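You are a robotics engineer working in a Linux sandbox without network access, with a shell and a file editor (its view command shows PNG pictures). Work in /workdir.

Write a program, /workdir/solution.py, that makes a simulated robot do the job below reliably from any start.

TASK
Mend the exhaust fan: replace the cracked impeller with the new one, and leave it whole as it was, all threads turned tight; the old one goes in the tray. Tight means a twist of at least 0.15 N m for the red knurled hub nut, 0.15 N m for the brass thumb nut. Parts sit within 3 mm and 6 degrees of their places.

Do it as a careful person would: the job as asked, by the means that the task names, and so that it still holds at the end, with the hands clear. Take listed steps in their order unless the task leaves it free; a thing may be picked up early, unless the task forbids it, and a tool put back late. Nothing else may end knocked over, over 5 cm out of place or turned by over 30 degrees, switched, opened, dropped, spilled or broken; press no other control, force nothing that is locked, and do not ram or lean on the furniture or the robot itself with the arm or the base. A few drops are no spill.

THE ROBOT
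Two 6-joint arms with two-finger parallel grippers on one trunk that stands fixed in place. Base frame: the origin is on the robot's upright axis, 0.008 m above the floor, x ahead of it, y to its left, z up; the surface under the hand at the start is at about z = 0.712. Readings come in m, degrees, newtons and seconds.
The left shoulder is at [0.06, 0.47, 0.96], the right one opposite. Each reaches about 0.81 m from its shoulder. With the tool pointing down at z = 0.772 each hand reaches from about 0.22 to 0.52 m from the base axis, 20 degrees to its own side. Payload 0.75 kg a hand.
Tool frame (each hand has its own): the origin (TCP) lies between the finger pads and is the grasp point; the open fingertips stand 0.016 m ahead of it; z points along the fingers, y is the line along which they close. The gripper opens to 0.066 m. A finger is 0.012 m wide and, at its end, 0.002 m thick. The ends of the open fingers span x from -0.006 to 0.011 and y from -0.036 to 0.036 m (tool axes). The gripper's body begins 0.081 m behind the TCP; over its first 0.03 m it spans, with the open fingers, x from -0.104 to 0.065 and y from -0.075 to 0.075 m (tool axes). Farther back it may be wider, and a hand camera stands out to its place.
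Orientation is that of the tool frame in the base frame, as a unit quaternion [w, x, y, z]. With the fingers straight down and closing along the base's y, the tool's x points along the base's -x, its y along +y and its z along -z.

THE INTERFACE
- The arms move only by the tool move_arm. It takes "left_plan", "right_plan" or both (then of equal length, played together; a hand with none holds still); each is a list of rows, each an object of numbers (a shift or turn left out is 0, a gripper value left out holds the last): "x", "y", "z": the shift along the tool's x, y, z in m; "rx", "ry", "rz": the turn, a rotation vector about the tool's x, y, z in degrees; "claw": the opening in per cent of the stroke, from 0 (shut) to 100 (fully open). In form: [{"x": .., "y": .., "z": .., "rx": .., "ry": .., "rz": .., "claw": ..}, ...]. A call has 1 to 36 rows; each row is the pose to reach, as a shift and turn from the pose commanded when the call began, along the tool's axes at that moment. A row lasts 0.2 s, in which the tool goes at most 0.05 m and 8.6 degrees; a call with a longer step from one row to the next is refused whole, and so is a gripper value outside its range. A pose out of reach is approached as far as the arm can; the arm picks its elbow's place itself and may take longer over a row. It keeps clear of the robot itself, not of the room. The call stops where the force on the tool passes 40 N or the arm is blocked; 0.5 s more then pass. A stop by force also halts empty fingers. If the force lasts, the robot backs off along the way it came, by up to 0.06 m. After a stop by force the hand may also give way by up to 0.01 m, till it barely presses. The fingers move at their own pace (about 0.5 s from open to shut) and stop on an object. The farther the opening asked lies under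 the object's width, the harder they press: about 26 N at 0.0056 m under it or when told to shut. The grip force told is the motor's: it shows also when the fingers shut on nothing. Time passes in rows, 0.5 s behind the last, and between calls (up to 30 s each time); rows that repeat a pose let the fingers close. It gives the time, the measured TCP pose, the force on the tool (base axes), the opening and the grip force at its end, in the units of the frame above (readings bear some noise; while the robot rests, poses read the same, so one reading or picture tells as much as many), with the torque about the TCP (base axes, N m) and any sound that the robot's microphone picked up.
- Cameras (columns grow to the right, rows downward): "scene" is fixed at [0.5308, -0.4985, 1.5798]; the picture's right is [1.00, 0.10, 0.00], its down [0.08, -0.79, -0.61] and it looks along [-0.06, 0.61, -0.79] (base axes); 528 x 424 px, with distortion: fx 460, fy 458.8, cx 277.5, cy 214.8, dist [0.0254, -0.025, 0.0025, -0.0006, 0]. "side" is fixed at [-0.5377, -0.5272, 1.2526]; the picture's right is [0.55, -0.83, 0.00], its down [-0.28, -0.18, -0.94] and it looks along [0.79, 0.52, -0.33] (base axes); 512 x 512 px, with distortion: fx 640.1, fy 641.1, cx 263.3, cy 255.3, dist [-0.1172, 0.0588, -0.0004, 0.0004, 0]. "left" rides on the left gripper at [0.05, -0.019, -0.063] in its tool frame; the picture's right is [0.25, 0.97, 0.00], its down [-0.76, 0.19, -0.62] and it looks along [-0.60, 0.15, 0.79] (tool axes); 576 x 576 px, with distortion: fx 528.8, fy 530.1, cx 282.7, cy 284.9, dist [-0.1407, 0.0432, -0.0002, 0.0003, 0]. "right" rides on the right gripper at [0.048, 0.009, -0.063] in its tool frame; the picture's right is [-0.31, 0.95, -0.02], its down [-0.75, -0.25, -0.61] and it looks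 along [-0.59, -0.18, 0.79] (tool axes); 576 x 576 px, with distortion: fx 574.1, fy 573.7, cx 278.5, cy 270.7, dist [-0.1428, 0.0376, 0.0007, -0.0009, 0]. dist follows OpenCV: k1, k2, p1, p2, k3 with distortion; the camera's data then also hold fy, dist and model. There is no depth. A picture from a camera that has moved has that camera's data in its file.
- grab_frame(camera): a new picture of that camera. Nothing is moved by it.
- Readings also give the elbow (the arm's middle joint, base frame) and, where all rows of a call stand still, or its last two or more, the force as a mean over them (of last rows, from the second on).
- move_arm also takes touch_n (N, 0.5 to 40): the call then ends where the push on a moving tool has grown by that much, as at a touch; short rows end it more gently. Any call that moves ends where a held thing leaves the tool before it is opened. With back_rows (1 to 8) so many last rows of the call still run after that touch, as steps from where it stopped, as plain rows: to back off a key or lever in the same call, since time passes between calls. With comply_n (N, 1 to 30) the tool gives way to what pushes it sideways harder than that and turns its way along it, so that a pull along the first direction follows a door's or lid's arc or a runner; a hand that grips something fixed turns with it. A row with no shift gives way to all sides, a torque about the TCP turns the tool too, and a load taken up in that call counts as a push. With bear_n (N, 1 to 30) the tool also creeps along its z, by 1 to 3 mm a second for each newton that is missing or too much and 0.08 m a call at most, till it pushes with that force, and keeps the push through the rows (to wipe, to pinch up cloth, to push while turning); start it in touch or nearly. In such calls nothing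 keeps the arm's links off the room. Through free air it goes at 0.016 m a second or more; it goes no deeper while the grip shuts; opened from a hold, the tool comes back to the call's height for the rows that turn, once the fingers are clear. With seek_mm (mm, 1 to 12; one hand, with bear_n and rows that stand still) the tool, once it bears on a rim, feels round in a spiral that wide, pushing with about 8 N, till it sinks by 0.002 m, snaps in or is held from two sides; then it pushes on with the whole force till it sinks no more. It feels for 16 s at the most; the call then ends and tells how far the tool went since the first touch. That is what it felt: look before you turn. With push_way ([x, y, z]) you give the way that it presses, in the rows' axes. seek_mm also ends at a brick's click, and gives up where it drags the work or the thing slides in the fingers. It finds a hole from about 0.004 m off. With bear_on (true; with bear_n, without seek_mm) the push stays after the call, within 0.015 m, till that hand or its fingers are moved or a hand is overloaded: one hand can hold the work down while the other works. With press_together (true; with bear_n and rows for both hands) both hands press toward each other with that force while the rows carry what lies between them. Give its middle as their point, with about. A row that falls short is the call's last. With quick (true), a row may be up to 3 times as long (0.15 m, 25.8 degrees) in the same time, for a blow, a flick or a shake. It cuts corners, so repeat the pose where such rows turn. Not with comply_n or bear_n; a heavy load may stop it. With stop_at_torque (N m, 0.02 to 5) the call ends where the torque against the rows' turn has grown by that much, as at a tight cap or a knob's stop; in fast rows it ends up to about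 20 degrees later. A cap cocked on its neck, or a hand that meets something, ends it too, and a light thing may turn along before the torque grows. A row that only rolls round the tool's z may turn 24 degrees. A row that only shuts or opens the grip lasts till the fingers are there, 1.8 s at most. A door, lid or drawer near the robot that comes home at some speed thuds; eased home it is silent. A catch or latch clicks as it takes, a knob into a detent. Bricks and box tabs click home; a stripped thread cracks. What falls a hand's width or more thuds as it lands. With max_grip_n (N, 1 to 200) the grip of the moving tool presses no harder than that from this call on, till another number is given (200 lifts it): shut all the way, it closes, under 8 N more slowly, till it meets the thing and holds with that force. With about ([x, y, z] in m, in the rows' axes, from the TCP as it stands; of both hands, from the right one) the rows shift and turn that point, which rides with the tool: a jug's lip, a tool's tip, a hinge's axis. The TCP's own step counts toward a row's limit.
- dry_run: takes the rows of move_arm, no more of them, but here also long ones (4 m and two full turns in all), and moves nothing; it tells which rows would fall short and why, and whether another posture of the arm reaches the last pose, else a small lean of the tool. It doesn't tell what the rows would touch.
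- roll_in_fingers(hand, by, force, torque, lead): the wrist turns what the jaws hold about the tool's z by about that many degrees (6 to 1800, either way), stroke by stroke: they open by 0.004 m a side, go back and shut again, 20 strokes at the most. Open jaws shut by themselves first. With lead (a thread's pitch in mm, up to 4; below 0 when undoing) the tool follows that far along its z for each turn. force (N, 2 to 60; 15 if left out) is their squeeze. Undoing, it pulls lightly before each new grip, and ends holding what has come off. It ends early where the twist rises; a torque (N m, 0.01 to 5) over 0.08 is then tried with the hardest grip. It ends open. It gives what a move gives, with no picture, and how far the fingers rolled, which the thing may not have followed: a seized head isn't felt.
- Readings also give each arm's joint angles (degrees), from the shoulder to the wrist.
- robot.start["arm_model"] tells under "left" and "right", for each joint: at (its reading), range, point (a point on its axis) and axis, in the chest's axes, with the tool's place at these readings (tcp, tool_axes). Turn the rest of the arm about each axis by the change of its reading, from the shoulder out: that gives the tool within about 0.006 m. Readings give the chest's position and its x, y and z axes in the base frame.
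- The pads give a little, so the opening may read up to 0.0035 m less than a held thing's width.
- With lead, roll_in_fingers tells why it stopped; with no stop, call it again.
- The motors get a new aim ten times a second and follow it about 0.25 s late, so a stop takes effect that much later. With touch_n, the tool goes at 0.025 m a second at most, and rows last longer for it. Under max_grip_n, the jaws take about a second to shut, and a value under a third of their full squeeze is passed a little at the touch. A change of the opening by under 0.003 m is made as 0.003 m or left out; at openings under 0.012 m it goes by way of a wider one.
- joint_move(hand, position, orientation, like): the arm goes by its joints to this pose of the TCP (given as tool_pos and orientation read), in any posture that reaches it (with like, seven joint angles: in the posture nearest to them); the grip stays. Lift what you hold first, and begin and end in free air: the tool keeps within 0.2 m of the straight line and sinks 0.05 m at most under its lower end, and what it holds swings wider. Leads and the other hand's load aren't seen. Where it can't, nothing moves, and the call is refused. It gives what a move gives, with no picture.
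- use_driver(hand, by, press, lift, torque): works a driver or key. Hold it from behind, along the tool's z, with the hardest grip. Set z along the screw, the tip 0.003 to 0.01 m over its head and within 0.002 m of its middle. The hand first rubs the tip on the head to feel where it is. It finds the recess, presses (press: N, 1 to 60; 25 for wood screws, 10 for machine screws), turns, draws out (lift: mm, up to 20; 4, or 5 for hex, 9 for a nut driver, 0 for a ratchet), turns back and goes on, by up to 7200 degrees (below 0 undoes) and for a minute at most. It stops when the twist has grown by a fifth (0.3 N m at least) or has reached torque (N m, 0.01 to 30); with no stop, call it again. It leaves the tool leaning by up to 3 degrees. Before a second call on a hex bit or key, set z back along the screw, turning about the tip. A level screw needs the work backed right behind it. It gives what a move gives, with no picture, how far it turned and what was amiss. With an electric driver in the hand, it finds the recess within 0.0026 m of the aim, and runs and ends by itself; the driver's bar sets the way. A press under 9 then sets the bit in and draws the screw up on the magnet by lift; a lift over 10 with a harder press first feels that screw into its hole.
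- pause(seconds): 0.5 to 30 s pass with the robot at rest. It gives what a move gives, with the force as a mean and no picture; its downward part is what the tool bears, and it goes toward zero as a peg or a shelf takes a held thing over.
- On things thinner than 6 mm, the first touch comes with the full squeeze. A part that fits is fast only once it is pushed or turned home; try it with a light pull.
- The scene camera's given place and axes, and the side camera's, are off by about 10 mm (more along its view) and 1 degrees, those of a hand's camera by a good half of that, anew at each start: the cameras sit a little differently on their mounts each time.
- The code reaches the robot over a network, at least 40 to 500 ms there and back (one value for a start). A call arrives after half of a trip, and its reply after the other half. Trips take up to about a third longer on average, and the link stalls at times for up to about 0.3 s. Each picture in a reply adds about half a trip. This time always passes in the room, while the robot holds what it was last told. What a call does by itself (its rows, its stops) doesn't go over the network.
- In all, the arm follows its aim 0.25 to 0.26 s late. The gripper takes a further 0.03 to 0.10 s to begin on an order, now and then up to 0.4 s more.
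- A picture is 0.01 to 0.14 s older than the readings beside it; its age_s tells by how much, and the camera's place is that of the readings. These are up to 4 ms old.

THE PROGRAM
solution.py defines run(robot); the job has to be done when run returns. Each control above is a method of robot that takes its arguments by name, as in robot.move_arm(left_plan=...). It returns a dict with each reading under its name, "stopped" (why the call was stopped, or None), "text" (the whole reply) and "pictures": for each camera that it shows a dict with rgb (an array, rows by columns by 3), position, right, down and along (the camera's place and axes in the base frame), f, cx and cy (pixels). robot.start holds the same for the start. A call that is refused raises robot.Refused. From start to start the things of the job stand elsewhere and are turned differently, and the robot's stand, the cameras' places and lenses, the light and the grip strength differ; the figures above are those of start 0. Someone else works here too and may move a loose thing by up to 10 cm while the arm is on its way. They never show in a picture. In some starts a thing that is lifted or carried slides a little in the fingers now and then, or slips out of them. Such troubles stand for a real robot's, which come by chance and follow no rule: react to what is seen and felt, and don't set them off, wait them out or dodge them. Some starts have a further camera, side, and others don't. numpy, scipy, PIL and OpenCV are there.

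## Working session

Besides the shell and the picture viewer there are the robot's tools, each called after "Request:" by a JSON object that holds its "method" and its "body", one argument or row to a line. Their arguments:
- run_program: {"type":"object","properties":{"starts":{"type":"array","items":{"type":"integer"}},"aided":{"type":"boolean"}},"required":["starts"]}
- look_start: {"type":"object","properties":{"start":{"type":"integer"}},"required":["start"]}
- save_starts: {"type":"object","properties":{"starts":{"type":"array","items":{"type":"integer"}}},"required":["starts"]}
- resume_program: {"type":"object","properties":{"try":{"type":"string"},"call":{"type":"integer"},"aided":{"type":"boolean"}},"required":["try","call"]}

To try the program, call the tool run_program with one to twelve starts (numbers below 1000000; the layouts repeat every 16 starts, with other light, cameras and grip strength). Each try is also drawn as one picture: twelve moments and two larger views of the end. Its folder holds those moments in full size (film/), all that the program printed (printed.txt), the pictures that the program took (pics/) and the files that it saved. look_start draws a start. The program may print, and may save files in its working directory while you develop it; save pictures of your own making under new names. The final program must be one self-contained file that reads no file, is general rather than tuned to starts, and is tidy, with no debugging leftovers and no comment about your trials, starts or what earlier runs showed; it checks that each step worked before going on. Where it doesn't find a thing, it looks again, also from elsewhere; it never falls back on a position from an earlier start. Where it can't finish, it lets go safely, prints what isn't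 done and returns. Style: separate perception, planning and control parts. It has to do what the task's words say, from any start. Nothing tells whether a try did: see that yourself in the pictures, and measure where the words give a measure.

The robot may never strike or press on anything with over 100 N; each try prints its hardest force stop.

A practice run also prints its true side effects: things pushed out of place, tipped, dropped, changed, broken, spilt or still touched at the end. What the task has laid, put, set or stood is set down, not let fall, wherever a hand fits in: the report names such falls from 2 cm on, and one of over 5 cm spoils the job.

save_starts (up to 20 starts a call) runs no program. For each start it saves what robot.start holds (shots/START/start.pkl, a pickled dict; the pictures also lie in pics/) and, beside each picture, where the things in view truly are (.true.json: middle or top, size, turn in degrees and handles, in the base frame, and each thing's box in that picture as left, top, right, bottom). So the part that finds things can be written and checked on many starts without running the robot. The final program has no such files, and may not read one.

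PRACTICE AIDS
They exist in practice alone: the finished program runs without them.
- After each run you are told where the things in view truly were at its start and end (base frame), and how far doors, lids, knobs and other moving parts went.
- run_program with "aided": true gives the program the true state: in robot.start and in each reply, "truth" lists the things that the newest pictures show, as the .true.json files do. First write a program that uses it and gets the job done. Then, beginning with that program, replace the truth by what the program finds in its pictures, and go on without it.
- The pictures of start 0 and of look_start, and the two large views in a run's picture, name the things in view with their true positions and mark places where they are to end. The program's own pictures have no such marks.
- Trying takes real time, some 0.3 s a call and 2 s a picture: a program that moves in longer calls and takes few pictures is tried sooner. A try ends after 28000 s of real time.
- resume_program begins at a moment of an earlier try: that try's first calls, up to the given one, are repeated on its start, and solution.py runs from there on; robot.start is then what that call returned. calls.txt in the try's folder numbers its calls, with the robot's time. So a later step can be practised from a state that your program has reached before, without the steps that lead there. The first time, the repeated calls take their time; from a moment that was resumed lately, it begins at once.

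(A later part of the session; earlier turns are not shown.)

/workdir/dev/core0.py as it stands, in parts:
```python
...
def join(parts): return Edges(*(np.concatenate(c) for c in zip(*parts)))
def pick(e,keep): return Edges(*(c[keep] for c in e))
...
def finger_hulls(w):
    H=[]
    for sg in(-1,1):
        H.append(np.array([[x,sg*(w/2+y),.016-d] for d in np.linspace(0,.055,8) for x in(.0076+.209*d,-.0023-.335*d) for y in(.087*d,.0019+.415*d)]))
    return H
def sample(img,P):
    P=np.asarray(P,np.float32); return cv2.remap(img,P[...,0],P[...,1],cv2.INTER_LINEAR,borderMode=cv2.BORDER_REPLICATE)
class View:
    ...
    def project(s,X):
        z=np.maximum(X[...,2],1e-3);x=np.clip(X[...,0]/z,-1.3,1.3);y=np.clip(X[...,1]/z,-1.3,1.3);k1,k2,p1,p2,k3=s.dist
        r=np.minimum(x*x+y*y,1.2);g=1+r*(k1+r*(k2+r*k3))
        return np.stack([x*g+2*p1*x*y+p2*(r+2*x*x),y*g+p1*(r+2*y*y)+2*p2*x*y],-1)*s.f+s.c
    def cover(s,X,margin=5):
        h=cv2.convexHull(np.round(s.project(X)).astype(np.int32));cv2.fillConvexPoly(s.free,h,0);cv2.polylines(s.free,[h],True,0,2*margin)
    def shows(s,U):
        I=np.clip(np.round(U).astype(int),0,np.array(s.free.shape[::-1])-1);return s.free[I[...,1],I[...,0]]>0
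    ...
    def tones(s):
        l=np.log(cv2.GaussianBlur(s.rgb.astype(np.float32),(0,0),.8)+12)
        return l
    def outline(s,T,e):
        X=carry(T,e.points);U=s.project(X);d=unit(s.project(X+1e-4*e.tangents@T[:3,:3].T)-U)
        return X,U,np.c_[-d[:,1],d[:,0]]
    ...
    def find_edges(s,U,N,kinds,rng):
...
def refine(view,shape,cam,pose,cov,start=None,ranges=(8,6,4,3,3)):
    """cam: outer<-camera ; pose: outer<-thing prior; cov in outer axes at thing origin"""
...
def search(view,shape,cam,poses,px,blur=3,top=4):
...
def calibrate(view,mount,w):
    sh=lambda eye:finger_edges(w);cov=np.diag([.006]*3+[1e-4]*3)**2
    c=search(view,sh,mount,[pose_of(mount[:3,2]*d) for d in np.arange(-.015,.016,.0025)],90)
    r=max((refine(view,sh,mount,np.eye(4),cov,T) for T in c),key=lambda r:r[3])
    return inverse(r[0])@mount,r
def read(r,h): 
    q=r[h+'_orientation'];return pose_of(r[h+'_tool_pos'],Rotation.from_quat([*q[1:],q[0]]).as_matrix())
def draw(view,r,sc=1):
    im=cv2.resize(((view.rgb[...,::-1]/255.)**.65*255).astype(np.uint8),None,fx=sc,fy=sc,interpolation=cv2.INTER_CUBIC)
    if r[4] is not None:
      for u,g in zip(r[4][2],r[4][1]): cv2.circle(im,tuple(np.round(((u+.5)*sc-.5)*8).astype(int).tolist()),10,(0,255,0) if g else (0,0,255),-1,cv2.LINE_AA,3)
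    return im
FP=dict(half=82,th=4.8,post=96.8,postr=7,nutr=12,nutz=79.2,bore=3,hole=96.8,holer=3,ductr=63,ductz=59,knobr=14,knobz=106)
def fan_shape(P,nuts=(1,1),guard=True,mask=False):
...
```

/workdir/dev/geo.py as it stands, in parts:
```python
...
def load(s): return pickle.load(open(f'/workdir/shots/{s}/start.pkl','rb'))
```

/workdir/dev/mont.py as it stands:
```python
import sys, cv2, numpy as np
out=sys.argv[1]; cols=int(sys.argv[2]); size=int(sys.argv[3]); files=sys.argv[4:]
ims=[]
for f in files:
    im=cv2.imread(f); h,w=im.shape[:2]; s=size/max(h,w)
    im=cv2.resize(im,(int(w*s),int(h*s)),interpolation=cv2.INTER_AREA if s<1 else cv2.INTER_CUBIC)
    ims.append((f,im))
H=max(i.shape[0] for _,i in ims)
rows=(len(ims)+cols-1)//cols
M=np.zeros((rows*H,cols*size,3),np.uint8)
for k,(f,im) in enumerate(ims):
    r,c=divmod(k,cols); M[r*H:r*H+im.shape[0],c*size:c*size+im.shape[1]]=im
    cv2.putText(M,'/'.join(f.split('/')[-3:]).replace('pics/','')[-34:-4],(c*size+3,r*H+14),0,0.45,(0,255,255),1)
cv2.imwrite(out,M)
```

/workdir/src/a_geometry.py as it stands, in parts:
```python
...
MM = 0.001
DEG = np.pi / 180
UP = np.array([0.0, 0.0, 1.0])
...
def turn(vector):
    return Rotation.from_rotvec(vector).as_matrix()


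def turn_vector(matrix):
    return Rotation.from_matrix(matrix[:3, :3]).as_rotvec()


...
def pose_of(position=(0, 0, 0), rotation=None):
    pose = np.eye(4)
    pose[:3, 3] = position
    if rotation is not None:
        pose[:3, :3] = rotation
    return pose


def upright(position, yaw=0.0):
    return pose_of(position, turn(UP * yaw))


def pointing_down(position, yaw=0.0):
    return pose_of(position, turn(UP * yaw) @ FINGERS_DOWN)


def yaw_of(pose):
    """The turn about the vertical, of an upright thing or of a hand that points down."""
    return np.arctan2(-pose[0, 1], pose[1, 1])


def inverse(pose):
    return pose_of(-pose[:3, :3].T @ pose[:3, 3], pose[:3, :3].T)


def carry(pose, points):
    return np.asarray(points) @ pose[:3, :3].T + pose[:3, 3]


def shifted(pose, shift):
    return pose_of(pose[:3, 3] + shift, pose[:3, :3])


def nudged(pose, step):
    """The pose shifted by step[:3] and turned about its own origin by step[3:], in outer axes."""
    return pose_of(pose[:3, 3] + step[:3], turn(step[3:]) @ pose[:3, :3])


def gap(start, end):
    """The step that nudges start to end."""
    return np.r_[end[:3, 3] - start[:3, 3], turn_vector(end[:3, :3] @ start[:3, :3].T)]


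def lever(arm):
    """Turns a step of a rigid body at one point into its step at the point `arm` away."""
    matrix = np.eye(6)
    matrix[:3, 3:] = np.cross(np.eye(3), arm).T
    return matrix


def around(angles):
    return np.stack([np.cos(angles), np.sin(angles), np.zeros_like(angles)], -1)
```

View /workdir/v/a.png

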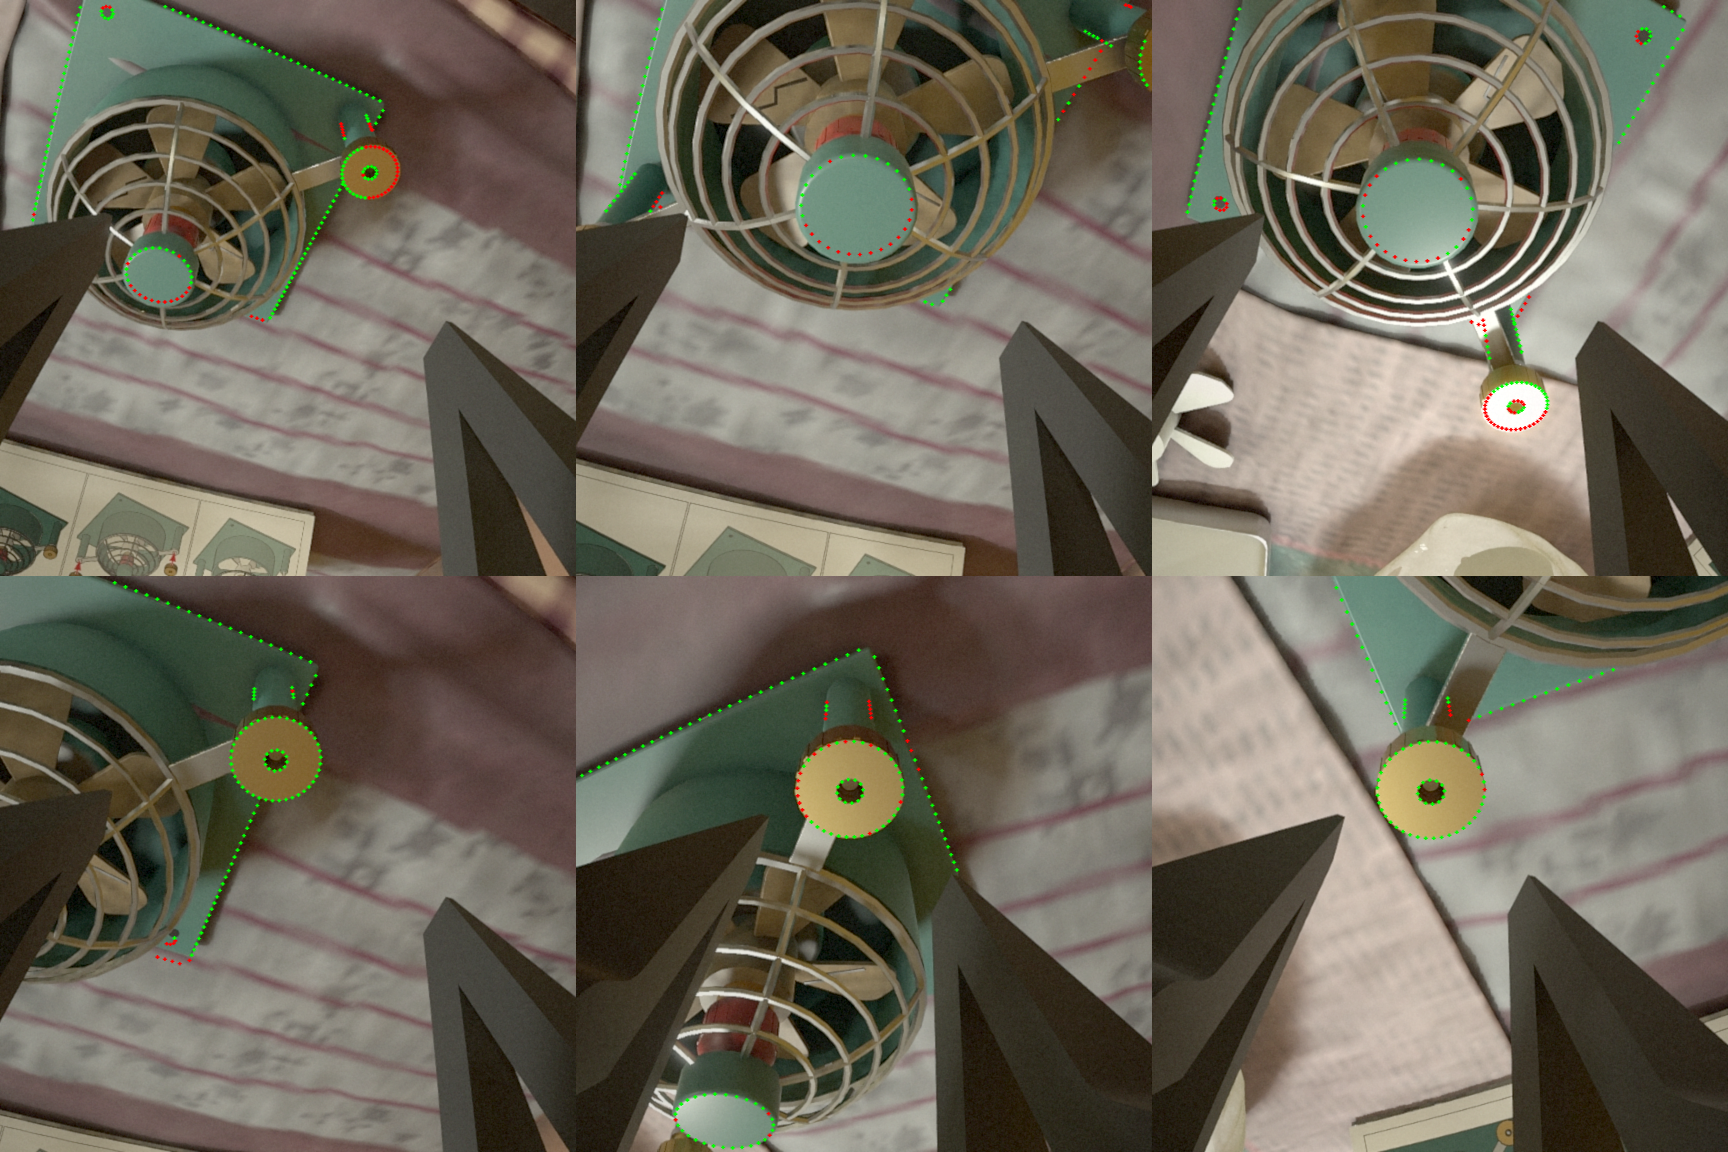

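```bash
cd /workdir/dev; cat > bundle0.py <<'E'
from core0 import *
def bundle(mk,P,free,items,rngs=(8,6,5,4,3,3,3)):
    """items: [view,cam,T,kwargs]"""
    P=dict(P)
    for rng in rngs:
        n=len(free);Js=[];O=[];W=[]
        for i,(v,cam,T,kw) in enumerate(items):
            eye=(inverse(T)@cam)[:3,3];ci=inverse(cam);e,vis=mk(P,mask=True,**kw)(eye);X,U,N=v.outline(ci@T,e);ok=vis&v.shows(U)
            e=pick(e,ok);X,U,N=X[ok],U[ok],N[ok];off,st=v.find_edges(U,N,e.kinds,rng)
            G=np.stack([((v.project(X+1e-5*ci[:3,k])-U)*N).sum(1)/1e-5 for k in range(3)],1)
            J=np.zeros((len(U),n+6*len(items)));J[:,n+6*i:n+6*i+6]=np.c_[G*MM,np.cross(e.points@T[:3,:3].T,G)*DEG]
            for j,k in enumerate(free):
                e2=mk({**P,k:P[k]+.01},mask=True,**kw)(eye)[0];J[:,j]=(((e2.points[ok]-e.points)@T[:3,:3].T)*G).sum(1)/.01
            Js.append(J);O.append(off);W.append(np.clip((st-.02)/.06,0,1))
        J=np.vstack(Js);off=np.concatenate(O);w0=np.concatenate(W);x=np.zeros(J.shape[1])
        for c in(rng,rng*.6,rng*.35,rng*.3):
            w=w0/(1+((off-J@x)/c)**2)**2;H=(J.T*w)@J+np.eye(len(x))*.05;x=np.linalg.solve(H,(J.T*w)@off)
        for j,k in enumerate(free):P[k]+=x[j]
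        for i,it in enumerate(items): it[2]=nudged(it[2],x[n+6*i:n+6*i+6]*np.r_[[MM]*3,[DEG]*3])
    sd=np.sqrt(np.diag(np.linalg.inv(H)))
    print('med',np.median(abs(off-J@x)).round(2),' '.join(f'{k}={P[k]:.2f}({sd[j]:.2f})' for j,k in enumerate(free)))
    return P
E
cat > t4.py <<'E'
from bundle0 import *
import pickle,time
L=pickle.load(open('../runs/002_start3/log.pkl','rb'))
v=View(L[1][1]['pictures']['left']);m0=inverse(read(L[1][2],'left'))@v.given
mount,r=calibrate(v,m0,L[1][2]['left_gripper_width'])
fan=upright([.454,.201,.717],-54.7*DEG);items=[];tools=[]
for tag,r,last in L:
    v=View(r['pictures']['left']);tool=read(last,'left');tools.append(tool);tool=nudged(tool,np.r_[.001,-.002,-.001,3*DEG,-2.8*DEG,-4.8*DEG]);cam=tool@mount
    for h in finger_hulls(last['left_gripper_width']): v.cover(carry(inverse(mount),h))
    sh=fan_shape(FP)
    A=lever(fan[:3,3]-tool[:3,3]);cov=A@np.diag([.004]*3+[1*DEG]*3)**2@A.T
    c=search(v,sh,cam,[nudged(fan,np.r_[cam[:3,2]*d,0,0,y*DEG]) for d in(-.006,-.003,0,.003,.006) for y in(-1,0,1)],50,4)
    res=max((refine(v,sh,cam,fan,cov,T,(12,10,8,6,4,3,3)) for T in c),key=lambda r:r[3])
    items.append([v,cam,res[0],{}])
P=bundle(fan_shape,FP,['th','post','postr','nutr','bore','hole','holer','knobr','knobz'],items,(12,12,10,8,8,6,5,4,3,3,3))
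for (v,cam,T,_),tool in zip(items,tools):
    g=gap(tool,fan@inverse(T)@cam@inverse(mount));print((g[:3]*1000).round(1),(g[3:]/DEG).round(2),round(yaw_of(tool)/DEG))
rs=np.arange(20,70,.5);zs=np.arange(55,102,.5);S=np.zeros((len(zs),len(rs)))
for v,cam,T,_ in items[3:]:
    g=v.tones.mean(2);rd=cv2.GaussianBlur(g,(0,0),1.5)-cv2.GaussianBlur(g,(0,0),4)
    for i,z in enumerate(zs):
        X=rs[:,None,None]*around(np.arange(90)*4*DEG)+UP*z;U=v.project(carry(inverse(cam)@T,X*MM));S[i]+=(sample(rd,U)*v.shows(U)).sum(1)
pk=(S==cv2.dilate(S,np.ones((9,9))));I=np.argwhere(pk);I=I[np.argsort(-S[pk])][:8]
print([(rs[j],zs[i],round(S[i,j])) for i,j in I.tolist()])
E
python3 t4.py
```

```text
med 0.21 th=2.65(0.13) post=96.76(0.07) postr=7.64(0.04) nutr=12.52(0.02) bore=3.05(0.03) hole=97.37(0.10) holer=2.82(0.06) knobr=14.70(0.03) knobz=108.20(0.13)
[ 2.3 -2.5 -1.7] [ 3.29 -2.46 -4.74] 0
[ 1.5 -2.1 -1.5] [ 3.29 -2.47 -4.82] 0
[ 1.9 -2.1 -1.5] [ 3.29 -2.37 -4.78] 0
[ 1.9 -2.  -1.5] [ 3.24 -2.38 -4.8 ] 0
[ 1.9 -2.  -1.5] [ 3.25 -2.38 -4.74] 0
[ 2.1 -3.7 -2.8] [ 3.43 -2.06 -4.92] 0
[ 1.3 -2.3 -1.6] [ 3.17 -2.56 -5.28] -45
[ 1.2 -2.4 -1.6] [ 2.77 -3.05 -5.07] -90
[ 1.5 -4.3 -2.1] [ 3.54 -1.7  -4.72] 45
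[ 1.8 -2.9 -1.6] [ 2.3  -1.55 -4.56] 89
[ 0.2 -2.6 -0.7] [ 2.88 -2.44 -4.74] 0
[ 0.3 -1.3 -2.2] [ 3.37 -1.8  -5.45] 0
[ 0.9 -2.7 -2.2] [ 3.07 -2.4  -5.9 ] -45
[ 1.  -5.  -2.7] [ 3.54 -2.43 -3.93] 0
[ 0.2 -3.3 -2.5] [ 3.25 -3.   -4.4 ] -45
[(np.float64(35.5), np.float64(90.5), 195), (np.float64(45.0), np.float64(84.0), 178), (np.float64(25.0), np.float64(94.5), 153), (np.float64(55.0), np.float64(74.5), 111), (np.float64(61.5), np.float64(64.5), 58), (np.float64(45.0), np.float64(75.5), 32), (np.float64(34.0), np.float64(78.0), 26), (np.float64(29.0), np.float64(101.5), 23)]
```

```bash
cd /workdir/dev; cat > ex.py <<'E'
from core0 import *
import pickle,time
FP.update(half=85,th=3,post=100.3,postr=7.9,nutr=13,nutz=82,bore=3.17,hole=101,holer=3,ductr=65,ductz=61,knobr=15.2,knobz=112)
class Ex:
    def __init__(s,robot,h='left'):
        s.h=h;s.r=robot;s.last=robot.start;s.aim=read(s.last,h);s.n=0;s.log=[];s.err=np.zeros(6);s.nuts=[1,1];s.guard=True
        T=robot.start['truth'];f=[t for t in T if t['name']=='green exhaust fan'][0];n=sorted([np.array(t['centre']) for t in T if t['name']=='brass thumb nut'],key=lambda c:c[0]);d=n[1]-n[0]
        s.scale=f['size'][0]/.17;s.fan=upright([*f['centre'][:2],f['foot_top_z'][0]],np.arctan2(d[1],d[0]));s.T0=T
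        v=View(robot.start['pictures'][h]);s.mount=inverse(s.aim)@v.given
    def save(s):
        r=s.r;s.r=None;pickle.dump(s,open(f'state.pkl','wb'));s.r=r;print('saved at call',s.n)
    def call(s,name,**kw):
        s.n+=1;r=getattr(s.r,name)(**kw)
        if s.h+'_tool_pos' in r: s.last=r
        return r
    def extra(s): return [l for l in s.last['text'].split('\n') if not l.startswith(('clock','left_','right_','chest','left joints'))]
    def tell(s,tag):
        g=gap(s.aim,s.tool);h=s.h;print(s.n,tag,s.last['clock'],'off',(g[:3]*1000).round(1),(g[3:]/DEG).round(1),'F',s.last[h+'_force'],s.last[h+'_wrist_torque'],'w',s.last[h+'_gripper_width'],s.last[h+'_grasp_force'],s.last['stopped'] or '',s.extra() or '')
    @property
    def tool(s): return read(s.last,s.h)
    def go(s,T,claw=None,step=.03,hold=0,quiet=False,**kw):
        D=inverse(s.aim)@T;d=D[:3,3];rv=turn_vector(D)/DEG
        n=int(max(1,np.ceil(np.linalg.norm(d)/step),np.ceil(np.linalg.norm(rv)/8)));rows=[]
        for i in range(1,n+1+hold):
            f=min(1,i/n);row=dict(zip(('x','y','z','rx','ry','rz'),map(float,[*(d*f),*(rv*f)])))
            if claw is not None:row['claw']=claw
            rows.append(row)
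        s.call('move_arm',**{s.h+'_plan':rows},**kw);s.aim=T
        if not quiet: s.tell('go')
    def gow(s,T,*a,**k): s.go(nudged(T,-s.err),*a,**k)
    def snap(s,tag=''):
        r=s.call('grab_frame',camera=s.h);s.truth=r['truth'];s.log.append((tag,r,s.last,dict(nuts=tuple(s.nuts),guard=s.guard),s.err.copy(),s.n));v=View(r['pictures'][s.h]);return v
    def show(s,*names):
        for t in s.truth:
            if any(n in t['name'] for n in names): print('    ',t['name'],t['centre'],t['yaw'],t['tilt'],t['foot_top_z'])
    def calib(s):
        s.mount,r=calibrate(s.snap('cal'),s.mount,s.last[s.h+'_gripper_width']);print('mount',s.mount[:3,3],r[2:4])
    def look(s,wide=False):
        v=s.snap('look');tool=nudged(s.tool,s.err);cam=tool@s.mount
        for h in finger_hulls(s.last[s.h+'_gripper_width']): v.cover(carry(inverse(s.mount),h))
        sh=fan_shape({k:x*s.scale for k,x in FP.items()},s.nuts,s.guard)
        A=lever(s.fan[:3,3]-tool[:3,3]);cov=A@np.diag([.008]*3+[4*DEG]*3 if wide else [.002]*3+[.3*DEG]*3)**2@A.T
        if wide:c=search(v,sh,cam,[nudged(s.fan,np.r_[cam[:3,2]*d,0,0,y*DEG]) for d in(-.012,-.006,0,.006,.012) for y in range(-8,9,2)],90,4)
        else:c=search(v,sh,cam,[nudged(s.fan,np.r_[cam[:3,2]*d,0,0,0]) for d in(-.003,0,.003)],24,3)
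        res=max((refine(v,sh,cam,s.fan,cov,T,(12,10,8,6,4,3,3)) for T in c),key=lambda r:r[3])
        s.true=s.fan@inverse(res[0])@tool;s.err=gap(s.tool,s.true)
        print('  err',(s.err[:3]*1000).round(1),(s.err[3:]/DEG).round(1),round(res[2],2),res[3]);cv2.imwrite(f'fit{s.n:03d}.png',draw(v,res))
    def servo(s,T,n=4):
        for i in range(n):
            s.look();g=gap(s.true,T);print('  miss',(g[:3]*1000).round(1),(g[3:]/DEG).round(1))
            if np.linalg.norm(g[:3])<.0008 or i==n-1:break
            s.go(nudged(s.aim,g))
    def at(s,x,y,z): return carry(s.fan,np.array([x,y,z])*MM*s.scale)
def resume(robot,path):
    s=pickle.load(open(f'/workdir/runs/{path}/state.pkl','rb'));s.r=robot;return s
E
cat > ../solution.py <<'E'
import sys; sys.path.insert(0,'/workdir/dev')
from ex import *
def run(robot):
    e=Ex(robot)
    e.gow(pointing_down(e.at(0,0,240)+[-.04,.03,0],-35*DEG),60);e.calib();e.look(True)
    for y in (-35,):
        p=e.at(-100.3,0,82)
        e.gow(pointing_down(p+[0,0,.04],y*DEG),60);e.servo(pointing_down(p+[0,0,.04],y*DEG),5)
    a=e.aim
    for d in (1,2,3,2,1,0,-1,0):
        e.go(shifted(a,[d*MM,0,0]))
    for d in (1,2,3,2,1,0,-1,0):
        e.go(shifted(a,[0,0,d*MM]))
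    e.call('pause',seconds=3);e.tell('pause')
    T=pointing_down(p+[0,0,.004],y*DEG)
    e.go(shifted(e.aim,[0,0,-.033]),step=.008);e.servo(T,5)
    e.save()
    r=e.call('roll_in_fingers',hand='left',by=-360,force=30,lead=-1.0);e.tell('roll');print(r.keys(),r['left_joint angles']);e.look();e.show('thumb','exhaust fan')
    r=e.call('roll_in_fingers',hand='left',by=-1800,force=30,lead=-1.0);e.tell('roll');print(r['left_joint angles']);e.look();e.show('thumb','exhaust fan')
    e.go(e.aim);
E
```

```text
(no output)
```

Request:
{"method": "run_program", "body": {
  "starts": [3],
  "aided": true
}}

```text
start 3: the program ran to its end; ended at 212 s after 39 calls; force stops 0; side effects: the hand isn't clear of fan guard; picture: runs/004_start3/film.png
truly, at the start (base frame, m): new impeller middle [0.344, 0.008, 0.732], turned -30.0 degrees; brass collar middle [0.454, 0.201, 0.782], turned -100.0 degrees; wire guard middle [0.454, 0.201, 0.801], turned -55.0 degrees; red knurled hub nut middle [0.454, 0.201, 0.796], turned -100.0 degrees; brass thumb nut middle [0.398, 0.28, 0.788], turned -100.0 degrees; brass thumb nut middle [0.51, 0.122, 0.788], turned -100.0 degrees; cracked impeller middle [0.454, 0.198, 0.763], turned -100.0 degrees; fan scrap top [0.34, -0.151, 0.721], turned -89.0 degrees; tray middle [0.34, -0.151, 0.727], turned -89.0 degrees; green exhaust fan middle [0.454, 0.201, 0.757], turned -100.0 degrees; batten holder middle [0.533, -0.163, 0.738], turned -101.0 degrees; see-through carrier bag middle [0.545, -0.22, 0.775]; wide yellow tape roll middle [0.589, -0.104, 0.746], turned -101.0 degrees; batten holder middle [0.518, -0.23, 0.738], turned -101.0 degrees; ceiling rose middle [0.609, -0.223, 0.772], turned -101.0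 degrees; screw box middle [0.513, -0.302, 0.734], turned -95.0 degrees
truly, at the end (base frame, m): new impeller middle [0.344, 0.008, 0.732], turned -30.0 degrees; brass collar middle [0.462, 0.19, 0.782], turned -91.0 degrees; wire guard middle [0.463, 0.19, 0.801], turned -46.0 degrees; red knurled hub nut middle [0.462, 0.19, 0.796], turned -91.0 degrees; brass thumb nut middle [0.395, 0.259, 0.79], turned 76.0 degrees; brass thumb nut middle [0.529, 0.12, 0.788], turned -91.0 degrees; cracked impeller middle [0.462, 0.187, 0.763], turned -91.0 degrees; fan scrap top [0.34, -0.151, 0.721], turned -89.0 degrees; green exhaust fan middle [0.462, 0.19, 0.757], turned -91.0 degrees; tray middle [0.34, -0.151, 0.727], turned -89.0 degrees; batten holder middle [0.533, -0.163, 0.738], turned -101.0 degrees; see-through carrier bag middle [0.545, -0.22, 0.775]; wide yellow tape roll middle [0.589, -0.104, 0.746], turned -101.0 degrees; batten holder middle [0.518, -0.23, 0.738], turned -101.0 degrees; ceiling rose middle [0.609, -0.223, 0.772], turned -101.0 degrees; screw box middle [0.513, -0.302, 0.734], turned -95.0 degrees
0.01] w 0.04 0.1  
26 go 30.5 off [ 0.8 -0.1  0.3] [-0.1  0.1 -0.2] F [1.8, -0.8, 0.3] [0.04, 0.05, -0.01] w 0.04 0.0  
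27 go 31.6 off [ 0.8 -0.1  1.3] [-0.1  0.1 -0.2] F [1.3, -0.8, 0.3] [0.07, 0.08, -0.04] w 0.04 0.0  
28 go 32.7 off [ 1.1 -0.2  2.3] [-0.1  0.1 -0.2] F [-0.4, 0.7, 1.6] [0.06, 0.13, -0.01] w 0.04 0.2  
29 go 33.7 off [ 1.1 -0.2  1.3] [-0.1  0.1 -0.2] F [1.9, -1.1, 1.2] [0.08, 0.09, -0.02] w 0.04 0.1  
30 pause 37.6 off [ 1.1 -0.2  1.3] [-0.1  0.1 -0.2] F [1.0, 0.2, 0.8] [0.06, 0.05, 0.0] w 0.04 0.2  
31 go 39.5 off [ 3.5 -1.2  4.6] [-0.4 -0.6  0.1] F [0.6, -1.1, 1.4] [0.12, 0.14, 0.02] w 0.04 0.0  
  err [-0.1 -2.7 -3.1] [ 3.  -2.2 -5.9] 0.95 122
  miss [-4.5  3.7 -7.4] [0.6 0.6 0.2]
33 go 41.8 off [ 3.6 -1.9  4.9] [-0.3 -0.7 -0.1] F [1.3, 0.3, 2.2] [0.04, 0.13, -0.01] w 0.04 0.0  
  err [-0.3 -2.7 -3.3] [ 3.  -2.1 -5.9] 0.94 134
  miss [ 0.1  0.7 -0.1] [-0.2  0.1  0.1]
saved at call 34
35 roll 118.7 off [  3.2  -4.6 -14.4] [  7.5   8.1 154.6] F [-2.5, 0.3, 0.0] [-0.01, -0.17, 0.0] w 0.0658 0.1  ['fingers rolled: -360.0', 'strokes: 5']
dict_keys(['stopped', 'text', 'clock', 'left_tool_pos', 'left_orientation', 'left_force', 'left_mean force', 'left_wrist_torque', 'left_gripper_width', 'left_grasp_force', 'left_joint angles', 'left_elbow', 'right_tool_pos', 'right_orientation', 'right_force', 'right_mean force', 'right_wrist_torque', 'right_gripper_width', 'right_grasp_force', 'right_joint angles', 'right_elbow', 'chest position', 'chest axes', 'fingers rolled', 'strokes', 'truth', 'pictures']) [27.3, 26.5, 0.0, 110.3, 6.1, 44.7, 148.8]
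  err [ 2.  -2.3 -3.5] [ 1.8 -1.4 -6.1] 0.77 67
     brass thumb nut [0.397, 0.28, 0.789] -104.0 0 [0.781, 0.797]
     brass thumb nut [0.51, 0.123, 0.788] -99.0 0 [0.78, 0.796]
     green exhaust fan [0.454, 0.201, 0.757] -99.0 0 [0.717, 0.796]
37 roll 209.4 off [ -2.  -21.6 -14.3] [ 2.2  3.8 46.5] F [0.0, -0.2, -0.8] [-0.01, -0.05, -0.01] w 0.0661 0.1 it turns too hard, or the strokes slip, at about 0.53 N m ['fingers rolled: -98.0', 'strokes: 4', 'stopped: it turns too hard, or the strokes slip, at about 0.53 N m']
[29.5, 27.3, 0.0, 108.8, 6.7, 46.1, 42.4]
  err [ 4.   1.7 -2.7] [ 1.7 -1.3 -6.1] 0.24 25
     brass thumb nut [0.395, 0.259, 0.79] 76.0 0 [0.781, 0.798]
     brass thumb nut [0.529, 0.12, 0.788] -91.0 0 [0.78, 0.796]
     green exhaust fan [0.462, 0.19, 0.757] -91.0 0 [0.717, 0.796]
39 go 211.7 off [ -2.  -21.6 -14.3] [ 2.2  3.8 46.5] F [-0.7, -0.6, -0.6] [-0.01, -0.09, -0.01] w 0.0661 0.0
```

```bash
cd /workdir; head -32 runs/004_start3/printed.txt | cut -c1-110; python3 dev/mont.py v/a.png 3 480 runs/004_start3/fit034.png runs/004_start3/fit036.png runs/004_start3/fit038.png $(ls runs/004_start3/film/* | sed -n '4p;7p;10p')
```

```text
1 go 1.7 off [-1.6  3.3  0.8] [ 0.1 -0.1  0.6] F [-5.5, 2.5, -1.1] [-0.03, -0.04, 0.01] w 0.04 0.1  
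mount [ 0.059 -0.013 -0.075] (np.float64(0.7738095238095238), np.int64(65))
  err [ 2.7 -3.2 -1.6] [ 3.4 -2.7 -4.9] 0.94 179
4 go 6.1 off [ 0.3 -0.6  4.5] [-0.2 -0.5 -0. ] F [0.5, -0.1, 1.9] [0.08, 0.1, 0.01] w 0.04 0.1  
  err [ 0.3 -1.4 -3.7] [ 3.2 -2.3 -5.5] 0.93 156
  miss [ 2.1 -1.3 -2.4] [0.5 0.1 0.7]
6 go 8.4 off [-1.2  0.9  1.4] [-0.4 -0.2 -0.2] F [-3.1, 1.6, 0.0] [-0.07, -0.14, 0.03] w 0.04 0.1  
  err [ 0.5 -2.  -2.8] [ 3.2 -2.3 -5.7] 0.94 152
  miss [ 1.4 -0.9  2.2] [ 0.2 -0.4  0.4]
8 go 10.6 off [-1.1  1.4  0.4] [-0.2  0.1 -0.2] F [-1.3, 1.3, -0.3] [0.01, 0.06, 0.01] w 0.04 0.0  
  err [ 0.2 -1.9 -2.6] [ 3.1 -2.3 -5.7] 0.95 155
  miss [ 0.1 -0.5  0.8] [-0.2 -0.2 -0.1]
10 go 12.9 off [-1.4  1.7 -0.3] [ 0.1  0.3 -0.2] F [-2.4, 2.0, -0.2] [0.01, 0.07, 0.0] w 0.04 0.0  
  err [ 0.3 -1.8 -2.6] [ 3.1 -2.3 -5.6] 0.93 153
  miss [ 0.2 -0.4  0.7] [-0.2 -0.2 -0.1]
12 go 15.2 off [-1.2  1.2 -0.9] [0.1 0.3 0. ] F [-0.4, -0.5, 0.8] [0.05, 0.16, -0.03] w 0.04 0.0  
  err [ 0.2 -2.2 -2.5] [ 3.  -2.2 -5.6] 0.93 153
  miss [-0.1  0.8  0.6] [ 0.1 -0.1 -0.2]
14 go 17.5 off [-1.4  0.2  0.1] [-0.1  0.1 -0.1] F [-3.8, 1.9, 0.3] [0.05, 0.02, -0.02] w 0.04 0.1  
15 go 18.5 off [-1.3  0.3  0.3] [-0.1  0.1 -0.1] F [-3.8, 1.7, 0.0] [0.03, -0.03, 0.0] w 0.04 0.1  
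16 go 19.6 off [-1.2  0.2  1.1] [-0.1 -0.1 -0.1] F [-3.4, 1.8, 0.7] [-0.03, -0.01, 0.04] w 0.04 0.1  
17 go 20.6 off [-0.2  0.2  1.1] [-0.1 -0.1 -0.1] F [-4.3, 2.1, -0.3] [0.0, -0.08, 0.02] w 0.04 0.1  
18 go 21.9 off [0.8 0.2 1.1] [-0.1 -0.1 -0.1] F [-1.5, 0.6, 0.8] [0.01, -0.04, 0.0] w 0.04 0.0  
19 go 23.0 off [1.8 0.2 1.1] [-0.1 -0.1 -0.1] F [1.5, -0.3, 0.3] [0.01, 0.04, -0.02] w 0.04 0.1  
20 go 24.1 off [2.8 0.2 1.1] [-0.1 -0.1 -0.1] F [2.4, -0.9, 0.9] [0.05, 0.05, -0.06] w 0.04 0.0  
21 go 25.1 off [1.7 0.  1.1] [-0.1 -0.1 -0.1] F [0.7, 0.2, 0.4] [0.03, -0.02, 0.02] w 0.04 0.1  
22 go 26.2 off [1.7 0.  0.1] [-0.1 -0.1 -0.1] F [-1.5, 0.8, 0.2] [-0.02, -0.1, 0.01] w 0.04 0.0  
23 go 27.3 off [ 1.3 -0.1 -0.9] [-0.1 -0.  -0.1] F [-0.3, 0.3, -1.2] [-0.04, -0.12, 0.0] w 0.04 0.0  
24 go 28.4 off [ 0.9 -0.1 -1.7] [-0.1  0.1 -0.2] F [0.1, 0.2, 0.0] [-0.04, -0.14, -0.03] w 0.04 0.1  
25 go 29.4 off [ 0.8 -0.1 -0.7] [-0.1  0.1 -0.2] F [-0.3, -0.3, -0.3] [-0.03, -0.11, -0.01] w 0.04 0.1  
26 go 30.5 off [ 0.8 -0.1  0.3] [-0.1  0.1 -0.2] F [1.8, -0.8, 0.3] [0.04, 0.05, -0.01] w 0.04 0.0  
27 go 31.6 off [ 0.8 -0.1  1.3] [-0.1  0.1 -0.2] F [1.3, -0.8, 0.3] [0.07, 0.08, -0.04] w 0.04 0.0  
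```

View /workdir/v/a.png

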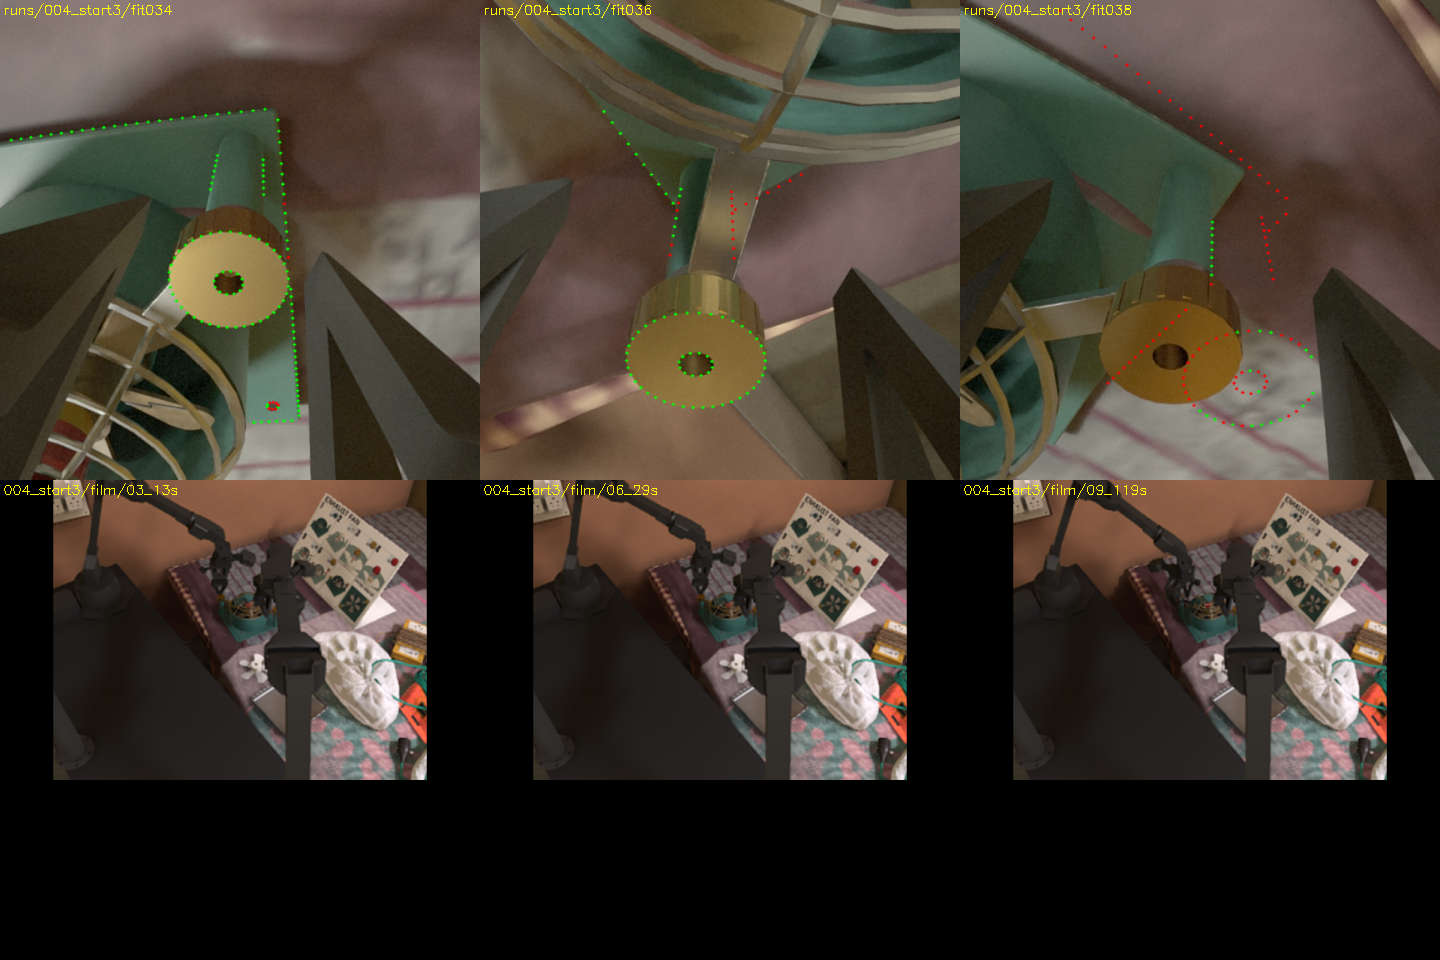

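```bash
cd /workdir/dev; cat >> ex.py <<'E'
def roll(s,deg,dz=0,claw=None,per=20,**kw):
    n=int(np.ceil(abs(deg)/per));rows=[dict(rz=deg*i/n,z=dz*i/n) for i in range(1,n+1)]
    if claw is not None:
        for r in rows:r['claw']=claw
    t=time.time();s.call('move_arm',**{s.h+'_plan':rows},**kw);s.aim=s.aim@pose_of([0,0,dz],turn(UP*deg*DEG));s.tell('roll %.1f j7 %s'%(time.time()-t,s.last[s.h+'_joint angles'][6]))
def grip(s,claw,**kw):
    s.call('move_arm',**{s.h+'_plan':[dict(claw=claw)]},**kw);s.tell('grip')
Ex.roll=roll;Ex.grip=grip
E
cat > ../solution.py <<'E'
import sys; sys.path.insert(0,'/workdir/dev')
from ex import *
def run(robot):
    e=resume(robot,'004_start3')
    e.roll(140)
    for i in range(7):
        e.grip(0);e.roll(-300,-.00125);e.snap();e.show('thumb');e.grip(55);e.roll(300)
    e.grip(0);e.go(shifted(e.aim,[0,0,.025]),step=.003,touch_n=8);e.snap();e.show('thumb','exhaust fan')
    e.save()
E
```

```text
(no output)
```

Request:
{"method": "resume_program", "body": {
  "try": "004_start3",
  "call": 34,
  "aided": true
}}

```text
start 3: the program ran to its end; ended at 126 s after 39 calls; force stops 0; side effects: fan nut1 is still touched; picture: runs/005_start3/film.png
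truly, at the start (base frame, m): new impeller middle [0.344, 0.008, 0.732], turned -30.0 degrees; brass collar middle [0.454, 0.201, 0.782], turned -100.0 degrees; wire guard middle [0.454, 0.201, 0.801], turned -55.0 degrees; red knurled hub nut middle [0.454, 0.201, 0.796], turned -100.0 degrees; brass thumb nut middle [0.398, 0.28, 0.788], turned -100.0 degrees; brass thumb nut middle [0.51, 0.122, 0.788], turned -100.0 degrees; cracked impeller middle [0.454, 0.198, 0.763], turned -100.0 degrees; fan scrap top [0.34, -0.151, 0.721], turned -89.0 degrees; tray middle [0.34, -0.151, 0.727], turned -89.0 degrees; green exhaust fan middle [0.454, 0.201, 0.757], turned -100.0 degrees; batten holder middle [0.533, -0.163, 0.738], turned -101.0 degrees; see-through carrier bag middle [0.545, -0.22, 0.775]; wide yellow tape roll middle [0.589, -0.104, 0.746], turned -101.0 degrees; batten holder middle [0.518, -0.23, 0.738], turned -101.0 degrees; ceiling rose middle [0.609, -0.223, 0.772], turned -101.0 degrees; screw box middle [0.513, -0.302, 0.734], turned -95.0 degrees
truly, at the end (base frame, m): new impeller middle [0.344, 0.008, 0.732], turned -30.0 degrees; brass collar middle [0.449, 0.206, 0.782], turned -99.0 degrees; wire guard middle [0.449, 0.206, 0.801], turned -54.0 degrees; red knurled hub nut middle [0.449, 0.206, 0.796], turned -99.0 degrees; brass thumb nut middle [0.392, 0.284, 0.794], turned 177.0 degrees; brass thumb nut middle [0.506, 0.128, 0.788], turned -99.0 degrees; cracked impeller middle [0.449, 0.203, 0.763], turned -99.0 degrees; fan scrap top [0.34, -0.151, 0.721], turned -89.0 degrees; green exhaust fan middle [0.449, 0.206, 0.757], turned -99.0 degrees; tray middle [0.34, -0.151, 0.727], turned -89.0 degrees; batten holder middle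 [0.533, -0.163, 0.738], turned -101.0 degrees; see-through carrier bag middle [0.545, -0.22, 0.775]; wide yellow tape roll middle [0.589, -0.104, 0.746], turned -101.0 degrees; batten holder middle [0.518, -0.23, 0.738], turned -101.0 degrees; ceiling rose middle [0.609, -0.223, 0.772], turned -101.0 degrees; screw box middle [0.513, -0.302, 0.734], turned -95.0 degrees
.1  
56 grip 90.4 off [ 1.   0.  -1.7] [ 0.1  0.  -0. ] F [0.4, 0.1, 0.5] [-0.14, -0.01, -0.01] w 0.0238 33.1  
57 roll 6.9 j7 153.7 94.3 off [ 1.  -0.1 -2.8] [ 0.   0.1 -1. ] F [1.6, -0.3, 0.3] [-0.13, -0.22, -0.04] w 0.0235 33.3  
     brass thumb nut [0.396, 0.282, 0.792] -47.0 0 [0.784, 0.8]
     brass thumb nut [0.509, 0.125, 0.788] -99.0 0 [0.78, 0.796]
59 grip 96.3 off [-0.  -0.  -2.7] [ 0.   0.3 -0.5] F [-0.5, 0.6, -1.1] [-0.03, -0.17, -0.03] w 0.0367 0.0  
60 roll 2.2 j7 -144.4 100.1 off [-0.3  0.1 -2.8] [0.2 0.4 0.8] F [1.7, -0.5, -0.4] [0.03, 0.1, 0.0] w 0.0367 0.0  
61 grip 101.4 off [-0.4 -0.1 -2.8] [ 0.3  0.4 -0.1] F [0.3, 0.4, 0.1] [0.14, -0.09, 0.04] w 0.0238 32.8  
62 roll 7.2 j7 154.0 105.3 off [ 0.2  0.4 -3.5] [ 0.2  0.4 -0.7] F [0.2, 0.0, 4.5] [-0.09, -0.16, -0.05] w 0.0221 33.1  
     brass thumb nut [0.396, 0.282, 0.793] -123.0 0 [0.785, 0.801]
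     brass thumb nut [0.509, 0.125, 0.788] -99.0 0 [0.78, 0.796]
64 grip 107.1 off [-0.1 -0.2 -3.5] [ 0.1  0.4 -0. ] F [1.6, -0.7, -0.3] [0.02, 0.12, -0.04] w 0.0361 0.1  
65 roll 2.1 j7 -144.3 111.0 off [-0.5  0.3 -3.4] [0.3 0.7 0.9] F [2.3, -1.4, -0.4] [0.04, 0.16, -0.02] w 0.0361 0.0  
66 grip 112.2 off [-0.1  0.  -3.4] [0.2 0.4 0.1] F [1.9, -0.8, 0.2] [0.11, 0.08, 0.0] w 0.0235 32.6  
67 roll 7.1 j7 153.6 116.1 off [ 0.2  0.4 -4.4] [ 0.1  0.3 -1. ] F [2.0, -0.8, 2.0] [-0.08, -0.19, -0.06] w 0.0235 32.9  
     brass thumb nut [0.396, 0.282, 0.794] 179.0 0 [0.786, 0.802]
     brass thumb nut [0.509, 0.125, 0.788] -99.0 0 [0.78, 0.796]
69 grip 118.0 off [-0.1  0.9 -4.9] [ 0.3  0.4 -0.3] F [4.4, -1.8, -1.2] [0.0, 0.15, -0.03] w 0.0364 0.0  
70 roll 2.2 j7 -144.5 121.8 off [-0.6  0.7 -4.8] [0.3 0.5 0.8] F [-1.0, 0.9, -1.8] [-0.02, -0.11, 0.01] w 0.0364 0.0  
71 grip 123.1 off [-0.5  0.9 -4.8] [ 0.3  0.5 -0. ] F [-0.4, 0.3, 0.8] [0.02, -0.17, 0.02] w 0.0235 33.3  
72 go 124.9 off [ -4.5   1.7 -29.4] [0.7 1.7 0.2] F [-1.1, 0.8, 0.6] [0.05, 0.07, 0.02] w 0.0235 32.9 stopped in row 5 (left hand): the force on the tool changed by as much as was asked; the commanded pose now lies on the row's line, as far along as the tool got ["stopped in row 5 (left hand): the force on the tool changed by as much as was asked; the commanded pose now lies on the row's line, as far along as the tool got"]
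     brass thumb nut [0.392, 0.284, 0.794] 177.0 0 [0.786, 0.802]
     brass thumb nut [0.506, 0.128, 0.788] -99.0 0 [0.78, 0.796]
     green exhaust fan [0.449, 0.206, 0.757] -99.0 0 [0.717, 0.796]
saved at call 73
```

```bash
cd /workdir/dev; head -12 ../runs/005_start3/printed.txt | cut -c1-150; cat > ../solution.py <<'E'
import sys; sys.path.insert(0,'/workdir/dev')
from ex import *
def run(robot):
    sys.stdout=open('out.txt','w',buffering=1)
    e=resume(robot,'005_start3')
    r=e.call('dry_run',left_plan=[dict(x=0)]);print(r)
    r=e.call('dry_run',left_plan=[dict(x=-.5)]);print(r)
    e.aim=e.tool
    e.grip(55);e.roll(10)
    for i in range(8):
        e.grip(0,max_grip_n=15);e.roll(-320,-.0009,per=24);e.snap();e.show('thumb');e.grip(55);e.roll(320,per=24);e.snap();e.show('thumb')
    e.save()
E
```

```text
35 roll 1.4 j7 -144.3 44.6 off [ 2.2 -0.3  2.4] [-0.  -0.4  0.8] F [-1.3, 1.2, 0.9] [-0.04, -0.07, 0.06] w 0.04 0.1  
36 grip 46.4 off [ 2.  -0.6  2.4] [-0.1 -0.4  0.1] F [-2.4, 2.9, 2.6] [-0.09, -0.15, 0.08] w 0.023 33.5  
37 roll 9.9 j7 153.8 50.2 off [0.9 1.  1.4] [ 0.2  0.1 -1. ] F [-4.7, 3.0, 13.3] [-0.02, -0.22, -0.05] w 0.0221 33.0  
     brass thumb nut [0.397, 0.281, 0.789] -168.0 0 [0.781, 0.797]
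     brass thumb nut [0.509, 0.124, 0.788] -99.0 0 [0.78, 0.796]
39 grip 52.0 off [0.7 0.3 1.5] [ 0.1  0.2 -0. ] F [-0.9, 1.0, 0.8] [0.08, 0.12, -0.04] w 0.0361 0.0  
40 roll 2.2 j7 -144.5 55.9 off [ 1.3 -0.7  1.3] [-0.1 -0.2  0.8] F [-1.8, 1.3, 0.3] [-0.02, -0.11, 0.02] w 0.0361 0.1  
41 grip 57.2 off [ 1.4 -0.5  1.3] [-0.1 -0.1  0.1] F [0.3, -0.1, 1.3] [0.28, 0.18, 0.0] w 0.0238 32.7  
42 roll 9.9 j7 154.1 61.1 off [ 1.6 -0.3  0.3] [-0.  -0.1 -0.6] F [-1.6, 1.6, 8.9] [-0.08, -0.16, -0.02] w 0.0235 33.4  
     brass thumb nut [0.397, 0.281, 0.79] 133.0 0 [0.782, 0.798]
     brass thumb nut [0.51, 0.124, 0.788] -99.0 0 [0.78, 0.796]
44 grip 62.9 off [ 1.4 -0.7  0.3] [-0.2 -0.2  0. ] F [2.0, -1.8, 0.7] [0.1, 0.1, -0.02] w 0.0367 0.0  
```

Request:
{"method": "resume_program", "body": {
  "try": "005_start3",
  "call": 73,
  "aided": true
}}

```text
start 3: the program ran to its end; ended at 222 s after 52 calls; force stops 0; side effects: the hand isn't clear of fan guard; picture: runs/006_start3/film.png
truly, at the start (base frame, m): new impeller middle [0.344, 0.008, 0.732], turned -30.0 degrees; brass collar middle [0.454, 0.201, 0.782], turned -100.0 degrees; wire guard middle [0.454, 0.201, 0.801], turned -55.0 degrees; red knurled hub nut middle [0.454, 0.201, 0.796], turned -100.0 degrees; brass thumb nut middle [0.398, 0.28, 0.788], turned -100.0 degrees; brass thumb nut middle [0.51, 0.122, 0.788], turned -100.0 degrees; cracked impeller middle [0.454, 0.198, 0.763], turned -100.0 degrees; fan scrap top [0.34, -0.151, 0.721], turned -89.0 degrees; tray middle [0.34, -0.151, 0.727], turned -89.0 degrees; green exhaust fan middle [0.454, 0.201, 0.757], turned -100.0 degrees; batten holder middle [0.533, -0.163, 0.738], turned -101.0 degrees; see-through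 carrier bag middle [0.545, -0.22, 0.775]; wide yellow tape roll middle [0.589, -0.104, 0.746], turned -101.0 degrees; batten holder middle [0.518, -0.23, 0.738], turned -101.0 degrees; ceiling rose middle [0.609, -0.223, 0.772], turned -101.0 degrees; screw box middle [0.513, -0.302, 0.734], turned -95.0 degrees
truly, at the end (base frame, m): new impeller middle [0.344, 0.008, 0.732], turned -30.0 degrees; brass collar middle [0.449, 0.207, 0.782], turned -99.0 degrees; wire guard middle [0.449, 0.207, 0.801], turned -54.0 degrees; red knurled hub nut middle [0.449, 0.207, 0.796], turned -99.0 degrees; brass thumb nut middle [0.392, 0.285, 0.794], turned -158.0 degrees; brass thumb nut middle [0.506, 0.129, 0.788], turned -99.0 degrees; cracked impeller middle [0.448, 0.204, 0.763], turned -99.0 degrees; fan scrap top [0.34, -0.151, 0.721], turned -89.0 degrees; green exhaust fan middle [0.449, 0.207, 0.757], turned -99.0 degrees; tray middle [0.34, -0.151, 0.727], turned -89.0 degrees; batten holder middle [0.533, -0.163, 0.738], turned -101.0 degrees; see-through carrier bag middle [0.545, -0.22, 0.775]; wide yellow tape roll middle [0.589, -0.104, 0.746], turned -101.0 degrees; batten holder middle [0.518, -0.23, 0.738], turned -101.0 degrees; ceiling rose middle [0.609, -0.223, 0.772], turned -101.0 degrees; screw box middle [0.513, -0.302, 0.734], turned -95.0 degrees
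```

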